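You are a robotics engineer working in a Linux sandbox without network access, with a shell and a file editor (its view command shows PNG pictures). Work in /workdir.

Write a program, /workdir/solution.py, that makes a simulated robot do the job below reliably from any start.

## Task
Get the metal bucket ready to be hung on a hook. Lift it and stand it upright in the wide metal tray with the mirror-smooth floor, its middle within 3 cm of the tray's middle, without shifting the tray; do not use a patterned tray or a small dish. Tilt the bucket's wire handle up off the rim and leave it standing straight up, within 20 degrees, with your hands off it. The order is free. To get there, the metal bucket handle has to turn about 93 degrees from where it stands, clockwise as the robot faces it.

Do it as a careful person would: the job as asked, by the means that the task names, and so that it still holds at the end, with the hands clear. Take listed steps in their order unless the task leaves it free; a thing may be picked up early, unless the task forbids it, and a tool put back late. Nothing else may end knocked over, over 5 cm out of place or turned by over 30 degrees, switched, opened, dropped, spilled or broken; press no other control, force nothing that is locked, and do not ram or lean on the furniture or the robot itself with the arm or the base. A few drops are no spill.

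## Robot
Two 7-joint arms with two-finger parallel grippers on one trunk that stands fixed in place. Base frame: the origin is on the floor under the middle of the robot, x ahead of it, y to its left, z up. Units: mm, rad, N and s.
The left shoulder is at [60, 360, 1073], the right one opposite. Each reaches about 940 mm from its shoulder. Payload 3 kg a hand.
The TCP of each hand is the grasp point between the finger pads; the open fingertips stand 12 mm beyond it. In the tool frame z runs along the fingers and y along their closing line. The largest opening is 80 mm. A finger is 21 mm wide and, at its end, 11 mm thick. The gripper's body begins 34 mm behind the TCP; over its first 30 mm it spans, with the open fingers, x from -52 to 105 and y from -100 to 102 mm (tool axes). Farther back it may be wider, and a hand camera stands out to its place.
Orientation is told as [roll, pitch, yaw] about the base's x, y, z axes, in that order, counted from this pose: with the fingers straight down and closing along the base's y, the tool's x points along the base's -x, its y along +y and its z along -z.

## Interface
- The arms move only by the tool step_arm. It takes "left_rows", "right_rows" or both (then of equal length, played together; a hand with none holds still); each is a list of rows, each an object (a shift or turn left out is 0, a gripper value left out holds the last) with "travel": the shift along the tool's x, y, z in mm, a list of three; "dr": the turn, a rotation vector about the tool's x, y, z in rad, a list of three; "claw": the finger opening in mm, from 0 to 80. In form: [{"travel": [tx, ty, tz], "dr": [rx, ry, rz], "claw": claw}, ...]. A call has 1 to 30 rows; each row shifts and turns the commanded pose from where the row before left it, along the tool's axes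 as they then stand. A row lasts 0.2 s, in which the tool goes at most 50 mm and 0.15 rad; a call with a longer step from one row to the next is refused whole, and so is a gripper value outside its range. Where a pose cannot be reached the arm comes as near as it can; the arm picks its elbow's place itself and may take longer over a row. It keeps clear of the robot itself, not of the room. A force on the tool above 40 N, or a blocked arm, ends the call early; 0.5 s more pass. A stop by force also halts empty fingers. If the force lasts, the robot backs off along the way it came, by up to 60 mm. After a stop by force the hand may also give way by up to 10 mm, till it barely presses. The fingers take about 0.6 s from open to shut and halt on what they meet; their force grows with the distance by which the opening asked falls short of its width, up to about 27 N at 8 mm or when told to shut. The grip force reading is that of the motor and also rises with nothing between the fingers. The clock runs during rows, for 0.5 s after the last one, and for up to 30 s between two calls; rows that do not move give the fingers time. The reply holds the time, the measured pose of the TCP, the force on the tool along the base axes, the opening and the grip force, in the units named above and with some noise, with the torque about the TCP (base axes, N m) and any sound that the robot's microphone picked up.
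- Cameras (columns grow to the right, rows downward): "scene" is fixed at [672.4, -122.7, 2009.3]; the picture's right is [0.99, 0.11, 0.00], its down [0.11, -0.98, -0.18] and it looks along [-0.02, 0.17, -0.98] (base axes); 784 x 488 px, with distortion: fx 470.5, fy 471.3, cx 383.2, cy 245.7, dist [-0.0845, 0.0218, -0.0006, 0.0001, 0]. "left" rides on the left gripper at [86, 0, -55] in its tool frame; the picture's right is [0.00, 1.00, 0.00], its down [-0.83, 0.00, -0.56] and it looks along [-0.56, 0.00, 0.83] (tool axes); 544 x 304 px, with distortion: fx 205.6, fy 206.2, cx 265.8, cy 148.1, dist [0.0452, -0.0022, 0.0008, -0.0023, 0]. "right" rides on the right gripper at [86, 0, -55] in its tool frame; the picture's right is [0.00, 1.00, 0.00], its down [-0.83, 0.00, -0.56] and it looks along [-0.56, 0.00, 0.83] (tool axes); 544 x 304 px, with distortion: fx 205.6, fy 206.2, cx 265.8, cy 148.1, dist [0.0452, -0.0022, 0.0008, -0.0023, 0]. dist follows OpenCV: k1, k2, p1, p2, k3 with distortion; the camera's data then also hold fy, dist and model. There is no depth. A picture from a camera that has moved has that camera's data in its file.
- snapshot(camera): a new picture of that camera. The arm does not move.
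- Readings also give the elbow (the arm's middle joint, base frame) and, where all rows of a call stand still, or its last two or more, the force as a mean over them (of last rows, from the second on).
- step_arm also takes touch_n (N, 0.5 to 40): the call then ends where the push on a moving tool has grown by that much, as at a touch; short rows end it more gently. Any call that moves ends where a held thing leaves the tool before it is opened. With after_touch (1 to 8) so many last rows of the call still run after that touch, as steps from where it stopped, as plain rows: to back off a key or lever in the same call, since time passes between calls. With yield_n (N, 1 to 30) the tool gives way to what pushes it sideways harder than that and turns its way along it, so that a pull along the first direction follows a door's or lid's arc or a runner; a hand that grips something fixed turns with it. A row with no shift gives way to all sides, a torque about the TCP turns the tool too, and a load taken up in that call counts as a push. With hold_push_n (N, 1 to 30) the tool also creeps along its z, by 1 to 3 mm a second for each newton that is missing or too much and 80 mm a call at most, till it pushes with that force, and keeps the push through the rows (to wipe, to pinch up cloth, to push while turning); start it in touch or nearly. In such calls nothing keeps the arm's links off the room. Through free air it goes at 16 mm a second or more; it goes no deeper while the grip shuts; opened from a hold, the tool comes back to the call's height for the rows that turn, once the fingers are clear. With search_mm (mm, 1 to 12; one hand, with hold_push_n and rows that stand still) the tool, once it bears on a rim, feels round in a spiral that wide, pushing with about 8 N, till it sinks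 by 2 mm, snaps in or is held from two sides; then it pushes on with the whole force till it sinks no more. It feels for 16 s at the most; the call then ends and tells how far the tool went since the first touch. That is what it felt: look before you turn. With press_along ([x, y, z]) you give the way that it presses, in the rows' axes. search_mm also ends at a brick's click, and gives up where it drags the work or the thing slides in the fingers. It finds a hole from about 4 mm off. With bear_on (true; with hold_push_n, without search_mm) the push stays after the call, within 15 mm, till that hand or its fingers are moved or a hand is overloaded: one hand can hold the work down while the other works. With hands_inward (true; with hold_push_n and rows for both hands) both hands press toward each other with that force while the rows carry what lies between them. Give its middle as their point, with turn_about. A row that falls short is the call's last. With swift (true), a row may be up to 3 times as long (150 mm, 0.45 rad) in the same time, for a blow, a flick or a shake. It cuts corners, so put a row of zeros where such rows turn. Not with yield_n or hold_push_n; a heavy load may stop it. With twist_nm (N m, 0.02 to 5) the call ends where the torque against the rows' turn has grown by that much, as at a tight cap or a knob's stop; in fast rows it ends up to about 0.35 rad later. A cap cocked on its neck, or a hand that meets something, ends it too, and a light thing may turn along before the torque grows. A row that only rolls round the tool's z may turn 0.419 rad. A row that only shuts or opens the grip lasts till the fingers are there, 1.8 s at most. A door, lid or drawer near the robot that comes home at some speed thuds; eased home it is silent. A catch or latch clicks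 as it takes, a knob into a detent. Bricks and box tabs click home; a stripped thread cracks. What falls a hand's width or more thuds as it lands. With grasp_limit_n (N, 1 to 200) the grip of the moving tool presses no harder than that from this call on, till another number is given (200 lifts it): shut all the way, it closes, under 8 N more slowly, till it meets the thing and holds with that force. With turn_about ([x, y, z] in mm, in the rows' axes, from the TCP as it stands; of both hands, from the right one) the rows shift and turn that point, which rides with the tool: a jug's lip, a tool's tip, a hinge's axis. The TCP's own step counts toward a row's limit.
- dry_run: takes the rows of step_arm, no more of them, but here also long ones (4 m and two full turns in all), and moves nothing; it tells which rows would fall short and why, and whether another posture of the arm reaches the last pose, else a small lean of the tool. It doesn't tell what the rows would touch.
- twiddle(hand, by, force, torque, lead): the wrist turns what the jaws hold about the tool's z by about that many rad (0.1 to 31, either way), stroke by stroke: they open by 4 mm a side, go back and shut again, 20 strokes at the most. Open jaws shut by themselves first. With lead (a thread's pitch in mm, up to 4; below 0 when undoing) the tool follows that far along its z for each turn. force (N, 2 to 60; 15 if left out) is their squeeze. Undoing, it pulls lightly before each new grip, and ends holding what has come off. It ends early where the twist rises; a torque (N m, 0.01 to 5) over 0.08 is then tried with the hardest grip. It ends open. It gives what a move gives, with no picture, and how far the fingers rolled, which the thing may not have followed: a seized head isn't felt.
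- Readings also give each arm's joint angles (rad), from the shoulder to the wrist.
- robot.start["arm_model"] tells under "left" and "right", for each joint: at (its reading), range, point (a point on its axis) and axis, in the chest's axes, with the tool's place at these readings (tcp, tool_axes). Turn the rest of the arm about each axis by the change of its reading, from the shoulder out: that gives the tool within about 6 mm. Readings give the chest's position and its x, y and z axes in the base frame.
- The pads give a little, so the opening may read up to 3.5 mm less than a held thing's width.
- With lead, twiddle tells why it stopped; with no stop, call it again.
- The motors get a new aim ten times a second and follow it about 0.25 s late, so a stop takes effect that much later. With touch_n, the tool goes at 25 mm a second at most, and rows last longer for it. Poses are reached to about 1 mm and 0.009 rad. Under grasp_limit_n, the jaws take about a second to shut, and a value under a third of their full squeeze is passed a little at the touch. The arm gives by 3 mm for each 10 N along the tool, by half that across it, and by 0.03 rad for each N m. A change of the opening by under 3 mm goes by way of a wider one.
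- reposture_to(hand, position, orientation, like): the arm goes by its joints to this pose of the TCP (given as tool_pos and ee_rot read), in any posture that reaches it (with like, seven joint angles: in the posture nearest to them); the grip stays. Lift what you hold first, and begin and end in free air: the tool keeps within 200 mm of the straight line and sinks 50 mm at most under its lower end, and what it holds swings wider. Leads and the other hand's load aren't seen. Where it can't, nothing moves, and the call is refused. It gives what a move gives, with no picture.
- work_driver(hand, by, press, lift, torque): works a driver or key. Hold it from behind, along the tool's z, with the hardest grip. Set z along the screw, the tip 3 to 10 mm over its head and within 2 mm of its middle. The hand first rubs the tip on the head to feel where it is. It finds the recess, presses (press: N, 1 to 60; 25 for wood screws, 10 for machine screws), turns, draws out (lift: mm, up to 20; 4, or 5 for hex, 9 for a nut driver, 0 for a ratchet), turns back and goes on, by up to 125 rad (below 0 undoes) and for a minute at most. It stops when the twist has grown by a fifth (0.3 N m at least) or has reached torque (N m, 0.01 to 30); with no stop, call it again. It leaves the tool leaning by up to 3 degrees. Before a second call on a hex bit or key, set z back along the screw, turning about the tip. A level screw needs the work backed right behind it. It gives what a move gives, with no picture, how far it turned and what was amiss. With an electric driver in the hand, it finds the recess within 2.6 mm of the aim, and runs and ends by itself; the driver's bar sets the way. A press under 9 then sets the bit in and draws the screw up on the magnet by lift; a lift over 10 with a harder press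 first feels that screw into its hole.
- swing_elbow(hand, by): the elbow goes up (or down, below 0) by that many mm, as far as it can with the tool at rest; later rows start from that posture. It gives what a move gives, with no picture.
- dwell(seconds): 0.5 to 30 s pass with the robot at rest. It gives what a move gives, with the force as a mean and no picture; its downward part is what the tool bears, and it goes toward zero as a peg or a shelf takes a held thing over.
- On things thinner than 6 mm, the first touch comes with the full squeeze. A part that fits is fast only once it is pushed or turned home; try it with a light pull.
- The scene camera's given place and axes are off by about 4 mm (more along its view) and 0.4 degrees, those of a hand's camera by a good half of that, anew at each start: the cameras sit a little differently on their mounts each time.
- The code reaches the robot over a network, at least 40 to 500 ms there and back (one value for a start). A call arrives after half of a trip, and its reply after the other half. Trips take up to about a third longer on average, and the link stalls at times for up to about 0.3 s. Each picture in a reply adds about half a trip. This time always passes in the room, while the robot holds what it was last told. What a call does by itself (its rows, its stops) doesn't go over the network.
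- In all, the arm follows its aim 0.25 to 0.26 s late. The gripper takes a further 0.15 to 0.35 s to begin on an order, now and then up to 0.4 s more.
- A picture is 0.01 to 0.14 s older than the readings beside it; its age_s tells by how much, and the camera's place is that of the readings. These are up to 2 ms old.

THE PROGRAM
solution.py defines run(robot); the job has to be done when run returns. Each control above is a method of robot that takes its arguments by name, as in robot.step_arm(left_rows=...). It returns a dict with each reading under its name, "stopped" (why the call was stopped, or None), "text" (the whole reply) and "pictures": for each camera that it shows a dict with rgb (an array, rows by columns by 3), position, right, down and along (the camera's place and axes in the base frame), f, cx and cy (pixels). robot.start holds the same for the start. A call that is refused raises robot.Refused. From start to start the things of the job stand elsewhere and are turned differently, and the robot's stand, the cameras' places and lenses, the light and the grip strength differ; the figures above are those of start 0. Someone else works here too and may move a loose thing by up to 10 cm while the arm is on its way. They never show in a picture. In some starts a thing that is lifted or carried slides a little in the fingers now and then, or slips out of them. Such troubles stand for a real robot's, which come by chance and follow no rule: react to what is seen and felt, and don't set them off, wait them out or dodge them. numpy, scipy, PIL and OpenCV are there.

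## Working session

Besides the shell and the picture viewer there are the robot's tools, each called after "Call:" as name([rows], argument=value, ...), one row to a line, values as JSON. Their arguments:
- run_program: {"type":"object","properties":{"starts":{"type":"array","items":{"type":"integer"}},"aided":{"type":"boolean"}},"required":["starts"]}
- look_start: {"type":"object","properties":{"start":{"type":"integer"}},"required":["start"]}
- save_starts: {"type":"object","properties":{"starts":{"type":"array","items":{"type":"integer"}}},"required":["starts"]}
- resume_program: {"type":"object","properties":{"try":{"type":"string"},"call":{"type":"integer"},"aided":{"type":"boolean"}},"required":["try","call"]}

Start 0 reads:
clock: 0.0
left_tool_pos: [506.6, 314.8, 1365.0]
left_ee_rot: [0.0, 0.0, 0.0]
left_force: [0.9, -0.4, 0.2]
left_torque: [-0.03, 0.02, 0.02]
left_grip_width: 80.1
left_gripper_force: 0.1
left_joint angles: [0.049, -0.23, 0.042, 1.559, 0.01, 1.813, 0.093]
left_elbow: [67.3, 357.0, 1395.2]
right_tool_pos: [481.0, -64.4, 1301.2]
right_ee_rot: [0.0, 0.0, 0.0]
right_force: [0.4, 0.4, -0.1]
right_torque: [0.0, -0.02, -0.04]
right_grip_width: 79.9
right_gripper_force: 0.0
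right_joint angles: [0.517, -0.101, 0.089, 1.593, 0.009, 1.649, 0.606]
right_elbow: [99.7, -328.2, 1397.4]
chest position: [-0.1, -0.2, 1072.9]
chest axes: [[1.0, -0.0002, 0.0], [0.0002, 1.0, 0.0], [0.0, 0.0, 1.0]]
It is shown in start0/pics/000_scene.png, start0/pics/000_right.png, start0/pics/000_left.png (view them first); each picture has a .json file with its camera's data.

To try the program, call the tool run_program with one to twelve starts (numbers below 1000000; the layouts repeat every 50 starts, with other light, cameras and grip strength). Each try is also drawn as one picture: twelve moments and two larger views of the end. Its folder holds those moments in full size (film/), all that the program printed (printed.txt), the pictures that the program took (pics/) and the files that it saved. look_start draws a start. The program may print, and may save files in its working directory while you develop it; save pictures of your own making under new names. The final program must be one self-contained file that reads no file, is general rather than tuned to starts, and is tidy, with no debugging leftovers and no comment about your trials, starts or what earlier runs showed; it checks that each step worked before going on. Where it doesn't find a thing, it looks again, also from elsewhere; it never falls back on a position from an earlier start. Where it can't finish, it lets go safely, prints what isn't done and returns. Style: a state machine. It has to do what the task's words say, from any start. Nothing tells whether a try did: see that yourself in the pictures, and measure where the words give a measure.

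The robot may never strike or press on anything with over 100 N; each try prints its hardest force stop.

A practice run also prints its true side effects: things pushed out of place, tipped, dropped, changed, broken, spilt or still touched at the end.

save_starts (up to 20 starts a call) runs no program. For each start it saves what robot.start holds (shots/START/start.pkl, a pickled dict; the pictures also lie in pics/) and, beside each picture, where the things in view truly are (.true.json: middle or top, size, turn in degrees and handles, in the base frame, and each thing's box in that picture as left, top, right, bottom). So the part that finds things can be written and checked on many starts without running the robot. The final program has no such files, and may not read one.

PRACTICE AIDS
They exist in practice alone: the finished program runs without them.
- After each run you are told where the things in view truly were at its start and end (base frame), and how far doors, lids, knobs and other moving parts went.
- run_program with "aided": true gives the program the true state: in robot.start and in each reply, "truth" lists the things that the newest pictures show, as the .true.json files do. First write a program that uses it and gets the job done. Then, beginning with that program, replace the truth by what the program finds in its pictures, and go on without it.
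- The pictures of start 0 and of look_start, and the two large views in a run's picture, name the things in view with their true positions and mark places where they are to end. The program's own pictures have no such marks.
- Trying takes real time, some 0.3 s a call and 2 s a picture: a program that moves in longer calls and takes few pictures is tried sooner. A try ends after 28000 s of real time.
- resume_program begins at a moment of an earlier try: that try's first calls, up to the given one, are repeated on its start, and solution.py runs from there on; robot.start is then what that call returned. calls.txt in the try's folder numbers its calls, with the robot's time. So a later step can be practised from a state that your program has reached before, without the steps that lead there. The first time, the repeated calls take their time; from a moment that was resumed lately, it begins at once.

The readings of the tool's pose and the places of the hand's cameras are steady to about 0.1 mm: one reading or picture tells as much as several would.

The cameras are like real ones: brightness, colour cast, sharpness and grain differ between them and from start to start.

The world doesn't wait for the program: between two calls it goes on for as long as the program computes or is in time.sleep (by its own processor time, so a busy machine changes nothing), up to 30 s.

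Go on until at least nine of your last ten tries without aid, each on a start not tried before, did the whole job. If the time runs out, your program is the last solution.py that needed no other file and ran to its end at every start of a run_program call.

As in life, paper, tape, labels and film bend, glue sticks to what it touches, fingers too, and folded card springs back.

```bash
cd /workdir; ls -laR . | head -50; cat start0/pics/*.json; nproc; free -g; python3 -c "import cv2, scipy, numpy; print(cv2.__version__, scipy.__version__, numpy.__version__)"; pip list 2>/dev/null
```

```text
.:
total 16
drwxr-xr-x  4 agent agent 4096 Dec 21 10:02 .
drwxr-xr-x 22 root  root  4096 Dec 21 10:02 ..
drwxr-xr-x  2 agent agent 4096 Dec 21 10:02 pics
drwxr-xr-x  3 agent agent 4096 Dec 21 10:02 start0

./pics:
total 8
drwxr-xr-x 2 agent agent 4096 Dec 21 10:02 .
drwxr-xr-x 4 agent agent 4096 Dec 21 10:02 ..

./start0:
total 12
drwxr-xr-x 3 agent agent 4096 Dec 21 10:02 .
drwxr-xr-x 4 agent agent 4096 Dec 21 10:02 ..
drwxr-xr-x 2 agent agent 4096 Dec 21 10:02 pics

./start0/pics:
total 932
drwxr-xr-x 2 agent agent   4096 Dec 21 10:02 .
drwxr-xr-x 3 agent agent   4096 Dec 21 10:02 ..
-rw-r--r-- 1 agent agent    273 Jan  1  1970 000_left.json
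-rw-r--r-- 1 agent agent 208236 Jan  1  1970 000_left.png
-rw-r--r-- 1 agent agent    273 Jan  1  1970 000_right.json
-rw-r--r-- 1 agent agent 224526 Jan  1  1970 000_right.png
-rw-r--r-- 1 agent agent    275 Jan  1  1970 000_scene.json
-rw-r--r-- 1 agent agent 499182 Jan  1  1970 000_scene.png
{"position": [421.9, 314.1, 1419.8], "right": [0.0006, 1.0, 0.0001], "down": [0.8269, -0.0005, 0.5624], "along": [0.5624, -0.0002, -0.8269], "f": 205.6, "cx": 265.8, "cy": 148.1, "fy": 206.2, "dist": [0.0452, -0.0022, 0.0008, -0.0023, 0], "model": "radial", "age_s": 0.094}{"position": [394.8, -64.2, 1354.8], "right": [0.0008, 1.0, -0.0003], "down": [0.8268, -0.0005, 0.5624], "along": [0.5624, -0.0008, -0.8268], "f": 205.6, "cx": 265.8, "cy": 148.1, "fy": 206.2, "dist": [0.0452, -0.0022, 0.0008, -0.0023, 0], "model": "radial", "age_s": 0.09}{"position": [672.4, -122.7, 2009.3], "right": [0.9938, 0.1113, 0.0], "down": [0.1096, -0.9784, -0.1754], "along": [-0.0195, 0.1743, -0.9845], "f": 470.5, "cx": 383.2, "cy": 245.7, "fy": 471.3, "dist": [-0.0845, 0.0218, -0.0006, 0.0001, 0], "model": "radial", "age_s": 0.094}2
               total        used        free      shared  buff/cache   available
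Mem:               3           0           3           0           0           3
Swap:              0           0           0
4.12.0 1.16.1 2.3.5
```

View /workdir/start0/pics/000_scene.png

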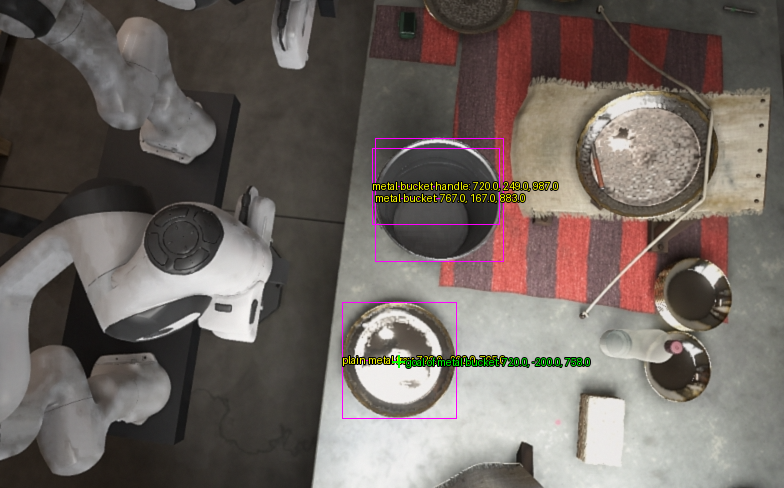

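View /workdir/start0/pics/000_right.png

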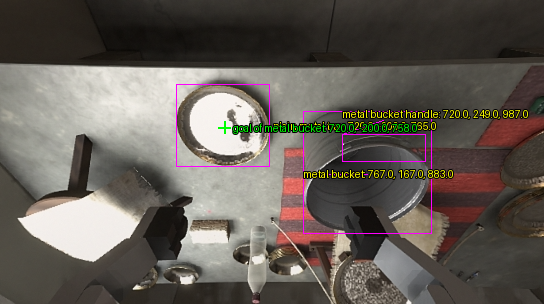

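View /workdir/start0/pics/000_left.png

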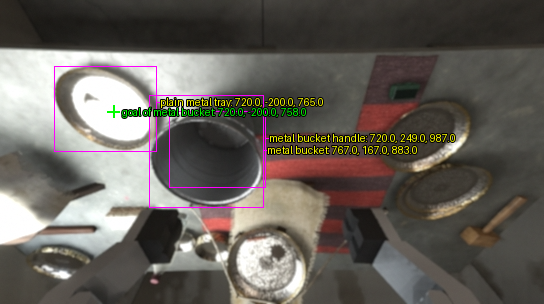

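Call:
save_starts(starts=[0,1,2,3,4,5,6,7,8,9,10,11,12,13,14,15,16,17,18,19])

```text
shots/0: start.pkl, pics/000_scene.true.json, pics/000_right.true.json, pics/000_left.true.json
shots/1: start.pkl, pics/000_scene.true.json, pics/000_right.true.json, pics/000_left.true.json
shots/2: start.pkl, pics/000_scene.true.json, pics/000_right.true.json, pics/000_left.true.json
shots/3: start.pkl, pics/000_scene.true.json, pics/000_right.true.json, pics/000_left.true.json
shots/4: start.pkl, pics/000_scene.true.json, pics/000_right.true.json, pics/000_left.true.json
shots/5: start.pkl, pics/000_scene.true.json, pics/000_right.true.json, pics/000_left.true.json
shots/6: start.pkl, pics/000_scene.true.json, pics/000_right.true.json, pics/000_left.true.json
shots/7: start.pkl, pics/000_scene.true.json, pics/000_right.true.json, pics/000_left.true.json
shots/8: start.pkl, pics/000_scene.true.json, pics/000_right.true.json, pics/000_left.true.json
shots/9: start.pkl, pics/000_scene.true.json, pics/000_right.true.json, pics/000_left.true.json
shots/10: start.pkl, pics/000_scene.true.json, pics/000_right.true.json, pics/000_left.true.json
shots/11: start.pkl, pics/000_scene.true.json, pics/000_right.true.json, pics/000_left.true.json
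shots/12: start.pkl, pics/000_scene.true.json, pics/000_right.true.json, pics/000_left.true.json
shots/13: start.pkl, pics/000_scene.true.json, pics/000_right.true.json, pics/000_left.true.json
shots/14: start.pkl, pics/000_scene.true.json, pics/000_right.true.json, pics/000_left.true.json
shots/15: start.pkl, pics/000_scene.true.json, pics/000_right.true.json, pics/000_left.true.json
shots/16: start.pkl, pics/000_scene.true.json, pics/000_right.true.json, pics/000_left.true.json
shots/17: start.pkl, pics/000_scene.true.json, pics/000_right.true.json, pics/000_left.true.json
shots/18: start.pkl, pics/000_scene.true.json, pics/000_right.true.json, pics/000_left.true.json
shots/19: start.pkl, pics/000_scene.true.json, pics/000_right.true.json, pics/000_left.true.json
```

```bash
cd /workdir; ls shots/0 shots/0/pics; cat shots/0/pics/*.true.json; python3 -c "
import pickle
s=pickle.load(open('shots/0/start.pkl','rb'))
for k,v in s.items():
    if k=='pictures':
        for c,p in v.items(): print(c,{a:(b if a!='rgb' else b.shape) for a,b in p.items()})
    else: print(k,v)
"
```

```text
shots/0:
pics
start.pkl

shots/0/pics:
000_left.json
000_left.png
000_left.true.json
000_right.json
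000_right.png
000_right.true.json
000_scene.json
000_scene.png
000_scene.true.json
{"time_s": 0.0, "things": [{"name": "metal bucket", "centre": [767.0, 167.0, 883.0], "size": [280.0, 276.0, 260.0], "yaw": -152.0, "tilt": 2, "foot_top_z": [748.0, 1018.0], "box": [149, 95, 263, 207]}, {"name": "plain metal tray", "centre": [720.0, -200.0, 765.0], "size": [291.0, 291.0, 30.0], "yaw": -90.0, "tilt": 0, "foot_top_z": [750.0, 780.0], "box": [54, 66, 156, 151]}, {"name": "metal bucket handle", "centre": [720.0, 249.0, 987.0], "handles": [[695.0, 296.0, 983.0]], "moves": "turns", "axis": [-0.88, -0.47, -0.02], "pivot": [764.0, 167.0, 993.0], "now": 93.0, "shut_open": [93.0, -93.0], "box": [169, 111, 265, 187]}]}{"time_s": 0.0, "things": [{"name": "metal bucket", "centre": [767.0, 167.0, 883.0], "size": [280.0, 276.0, 260.0], "yaw": -152.0, "tilt": 2, "foot_top_z": [748.0, 1018.0], "box": [303, 111, 431, 233]}, {"name": "plain metal tray", "centre": [720.0, -200.0, 765.0], "size": [291.0, 291.0, 30.0], "yaw": -90.0, "tilt": 0, "foot_top_z": [750.0, 780.0], "box": [176, 84, 269, 166]}, {"name": "metal bucket handle", "centre": [720.0, 249.0, 987.0], "handles": [[695.0, 296.0, 983.0]], "moves": "turns", "axis": [-0.88, -0.47, -0.02], "pivot": [764.0, 167.0, 993.0], "now": 93.0, "shut_open": [93.0, -93.0], "box": [342, 134, 425, 161]}]}{"time_s": 0.0, "things": [{"name": "metal bucket", "centre": [767.0, 167.0, 883.0], "size": [280.0, 276.0, 260.0], "yaw": -152.0, "tilt": 2, "foot_top_z": [748.0, 1018.0], "box": [375, 138, 503, 261]}, {"name": "plain metal tray", "centre": [720.0, -200.0, 765.0], "size": [291.0, 291.0, 30.0], "yaw": -90.0, "tilt": 0, "foot_top_z": [750.0, 780.0], "box": [342, 302, 456, 418]}, {"name": "metal bucket handle", "centre": [720.0, 249.0, 987.0], "handles":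 [[695.0, 296.0, 983.0]], "moves": "turns", "axis": [-0.88, -0.47, -0.02], "pivot": [764.0, 167.0, 993.0], "now": 93.0, "shut_open": [93.0, -93.0], "box": [372, 148, 499, 224]}]}stopped None
text clock: 0.0
left_tool_pos: [506.6, 314.8, 1365.0]
left_ee_rot: [0.0, 0.0, 0.0]
left_force: [0.9, -0.4, 0.2]
left_torque: [-0.03, 0.02, 0.02]
left_grip_width: 80.1
left_gripper_force: 0.1
left_joint angles: [0.049, -0.23, 0.042, 1.559, 0.01, 1.813, 0.093]
left_elbow: [67.3, 357.0, 1395.2]
right_tool_pos: [481.0, -64.4, 1301.2]
right_ee_rot: [0.0, 0.0, 0.0]
right_force: [0.4, 0.4, -0.1]
right_torque: [0.0, -0.02, -0.04]
right_grip_width: 79.9
right_gripper_force: 0.0
right_joint angles: [0.517, -0.101, 0.089, 1.593, 0.009, 1.649, 0.606]
right_elbow: [99.7, -328.2, 1397.4]
chest position: [-0.1, -0.2, 1072.9]
chest axes: [[1.0, -0.0002, 0.0], [0.0002, 1.0, 0.0], [0.0, 0.0, 1.0]]
clock 0.0
left_tool_pos [506.6, 314.8, 1365.0]
left_ee_rot [0.0, 0.0, 0.0]
left_force [0.9, -0.4, 0.2]
left_torque [-0.03, 0.02, 0.02]
left_grip_width 80.1
left_gripper_force 0.1
left_joint angles [0.049, -0.23, 0.042, 1.559, 0.01, 1.813, 0.093]
left_elbow [67.3, 357.0, 1395.2]
right_tool_pos [481.0, -64.4, 1301.2]
right_ee_rot [0.0, 0.0, 0.0]
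right_force [0.4, 0.4, -0.1]
right_torque [0.0, -0.02, -0.04]
right_grip_width 79.9
right_gripper_force 0.0
right_joint angles [0.517, -0.101, 0.089, 1.593, 0.009, 1.649, 0.606]
right_elbow [99.7, -328.2, 1397.4]
chest position [-0.1, -0.2, 1072.9]
chest axes [[1.0, -0.0002, 0.0], [0.0002, 1.0, 0.0], [0.0, 0.0, 1.0]]
scene {'position': array([ 672.4, -122.7, 2009.3]), 'right': array([0.9938, 0.1113, 0.    ]), 'down': array([ 0.1096, -0.9784, -0.1754]), 'along': array([-0.0195,  0.1743, -0.9845]), 'f': 470.5, 'cx': 383.2, 'cy': 245.7, 'fy': 471.3, 'dist': array([-0.0845,  0.0218, -0.0006,  0.0001,  0.    ]), 'model': 'radial', 'age_s': 0.094, 'rgb': (488, 784, 3)}
right {'position': array([ 394.8,  -64.2, 1354.8]), 'right': array([ 8.e-04,  1.e+00, -3.e-04]), 'down': array([ 8.268e-01, -5.000e-04,  5.624e-01]), 'along': array([ 5.624e-01, -8.000e-04, -8.268e-01]), 'f': 205.6, 'cx': 265.8, 'cy': 148.1, 'fy': 206.2, 'dist': array([ 0.0452, -0.0022,  0.0008, -0.0023,  0.    ]), 'model': 'radial', 'age_s': 0.09, 'rgb': (304, 544, 3)}
left {'position': array([ 421.9,  314.1, 1419.8]), 'right': array([6.e-04, 1.e+00, 1.e-04]), 'down': array([ 8.269e-01, -5.000e-04,  5.624e-01]), 'along': array([ 5.624e-01, -2.000e-04, -8.269e-01]), 'f': 205.6, 'cx': 265.8, 'cy': 148.1, 'fy': 206.2, 'dist': array([ 0.0452, -0.0022,  0.0008, -0.0023,  0.    ]), 'model': 'radial', 'age_s': 0.094, 'rgb': (304, 544, 3)}
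arm_model {'left': {'at': [0.04817, -0.23126, 0.04259, 1.55823, 0.01012, 1.81427, 0.0918], 'range': [[-2.86234, 2.86234], [-1.72788, 1.72788], [-2.86234, 2.86234], [0.10472, 3.03687], [-2.86234, 2.86234], [-0.57596, 3.12414], [-3.64774, 2.07694]], 'point': [[60.0, 360.0, 0.0], [60.0, 360.0, 0.0], [-12.3, 363.5, 307.6], [67.6, 356.1, 326.5], [418.8, 322.9, 499.1], [418.8, 322.9, 499.1], [506.5, 314.8, 392.1]], 'axis': [[0.0, 0.0, -1.0], [0.0481, 0.9988, 0.0], [0.2289, -0.011, -0.9734], [0.0895, 0.9959, 0.0098], [-0.9664, 0.0892, -0.2411], [0.0919, 0.9958, 0.0], [-0.0001, 0.0, 1.0]], 'slides': [False, False, False, False, False, False, False], 'tcp': [506.5, 314.8, 292.1], 'tool_axes': [[-1.0, 0.0002, -0.0001], [0.0002, 1.0, 0.0], [0.0001, 0.0, -1.0]]}, 'right': {'at': [0.51662, -0.10193, 0.08849, 1.59349, 0.00908, 1.64969, 0.60563], 'range': [[-2.86234, 2.86234], [-1.72788, 1.72788], [-2.86234, 2.86234], [0.10472, 3.03687], [-2.86234, 2.86234], [-0.57596, 3.12414], [-3.64774, 2.07694]], 'point': [[60.0, -360.0, 0.0], [60.0, -360.0, 0.0], [32.0, -375.9, 314.4], [99.5, -329.2, 322.7], [408.5, -114.4, 435.2], [408.5, -114.4, 435.2], [480.9, -64.3, 328.2]], 'axis': [[0.0, 0.0, 1.0], [-0.494, 0.8695, 0.0], [-0.0885, -0.0503, 0.9948], [-0.5685, 0.8226, -0.009], [0.8197, 0.5674, 0.0787], [-0.5691, 0.8223, 0.0], [0.0, -0.0001, -1.0]], 'slides': [False, False, False, False, False, False, False], 'tcp': [480.9, -64.3, 228.2], 'tool_axes': [[-1.0, 0.0002, 0.0], [0.0002, 1.0, -0.0001], [0.0, -0.0001, -1.0]]}}
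```

Call:
save_starts(starts=[20,21,22,23,24,25,26,27,28,29,30,31,32,33,34,35,36,37,38,39])

```text
shots/20: start.pkl, pics/000_scene.true.json, pics/000_right.true.json, pics/000_left.true.json
shots/21: start.pkl, pics/000_scene.true.json, pics/000_right.true.json, pics/000_left.true.json
shots/22: start.pkl, pics/000_scene.true.json, pics/000_right.true.json, pics/000_left.true.json
shots/23: start.pkl, pics/000_scene.true.json, pics/000_right.true.json, pics/000_left.true.json
shots/24: start.pkl, pics/000_scene.true.json, pics/000_right.true.json, pics/000_left.true.json
shots/25: start.pkl, pics/000_scene.true.json, pics/000_right.true.json, pics/000_left.true.json
shots/26: start.pkl, pics/000_scene.true.json, pics/000_right.true.json, pics/000_left.true.json
shots/27: start.pkl, pics/000_scene.true.json, pics/000_right.true.json, pics/000_left.true.json
shots/28: start.pkl, pics/000_scene.true.json, pics/000_right.true.json, pics/000_left.true.json
shots/29: start.pkl, pics/000_scene.true.json, pics/000_right.true.json, pics/000_left.true.json
shots/30: start.pkl, pics/000_scene.true.json, pics/000_right.true.json, pics/000_left.true.json
shots/31: start.pkl, pics/000_scene.true.json, pics/000_right.true.json, pics/000_left.true.json
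shots/32: start.pkl, pics/000_scene.true.json, pics/000_right.true.json, pics/000_left.true.json
shots/33: start.pkl, pics/000_scene.true.json, pics/000_right.true.json, pics/000_left.true.json
shots/34: start.pkl, pics/000_scene.true.json, pics/000_right.true.json, pics/000_left.true.json
shots/35: start.pkl, pics/000_scene.true.json, pics/000_right.true.json, pics/000_left.true.json
shots/36: start.pkl, pics/000_scene.true.json, pics/000_right.true.json, pics/000_left.true.json
shots/37: start.pkl, pics/000_scene.true.json, pics/000_right.true.json, pics/000_left.true.json
shots/38: start.pkl, pics/000_scene.true.json, pics/000_right.true.json, pics/000_left.true.json
shots/39: start.pkl, pics/000_scene.true.json, pics/000_right.true.json, pics/000_left.true.json
```

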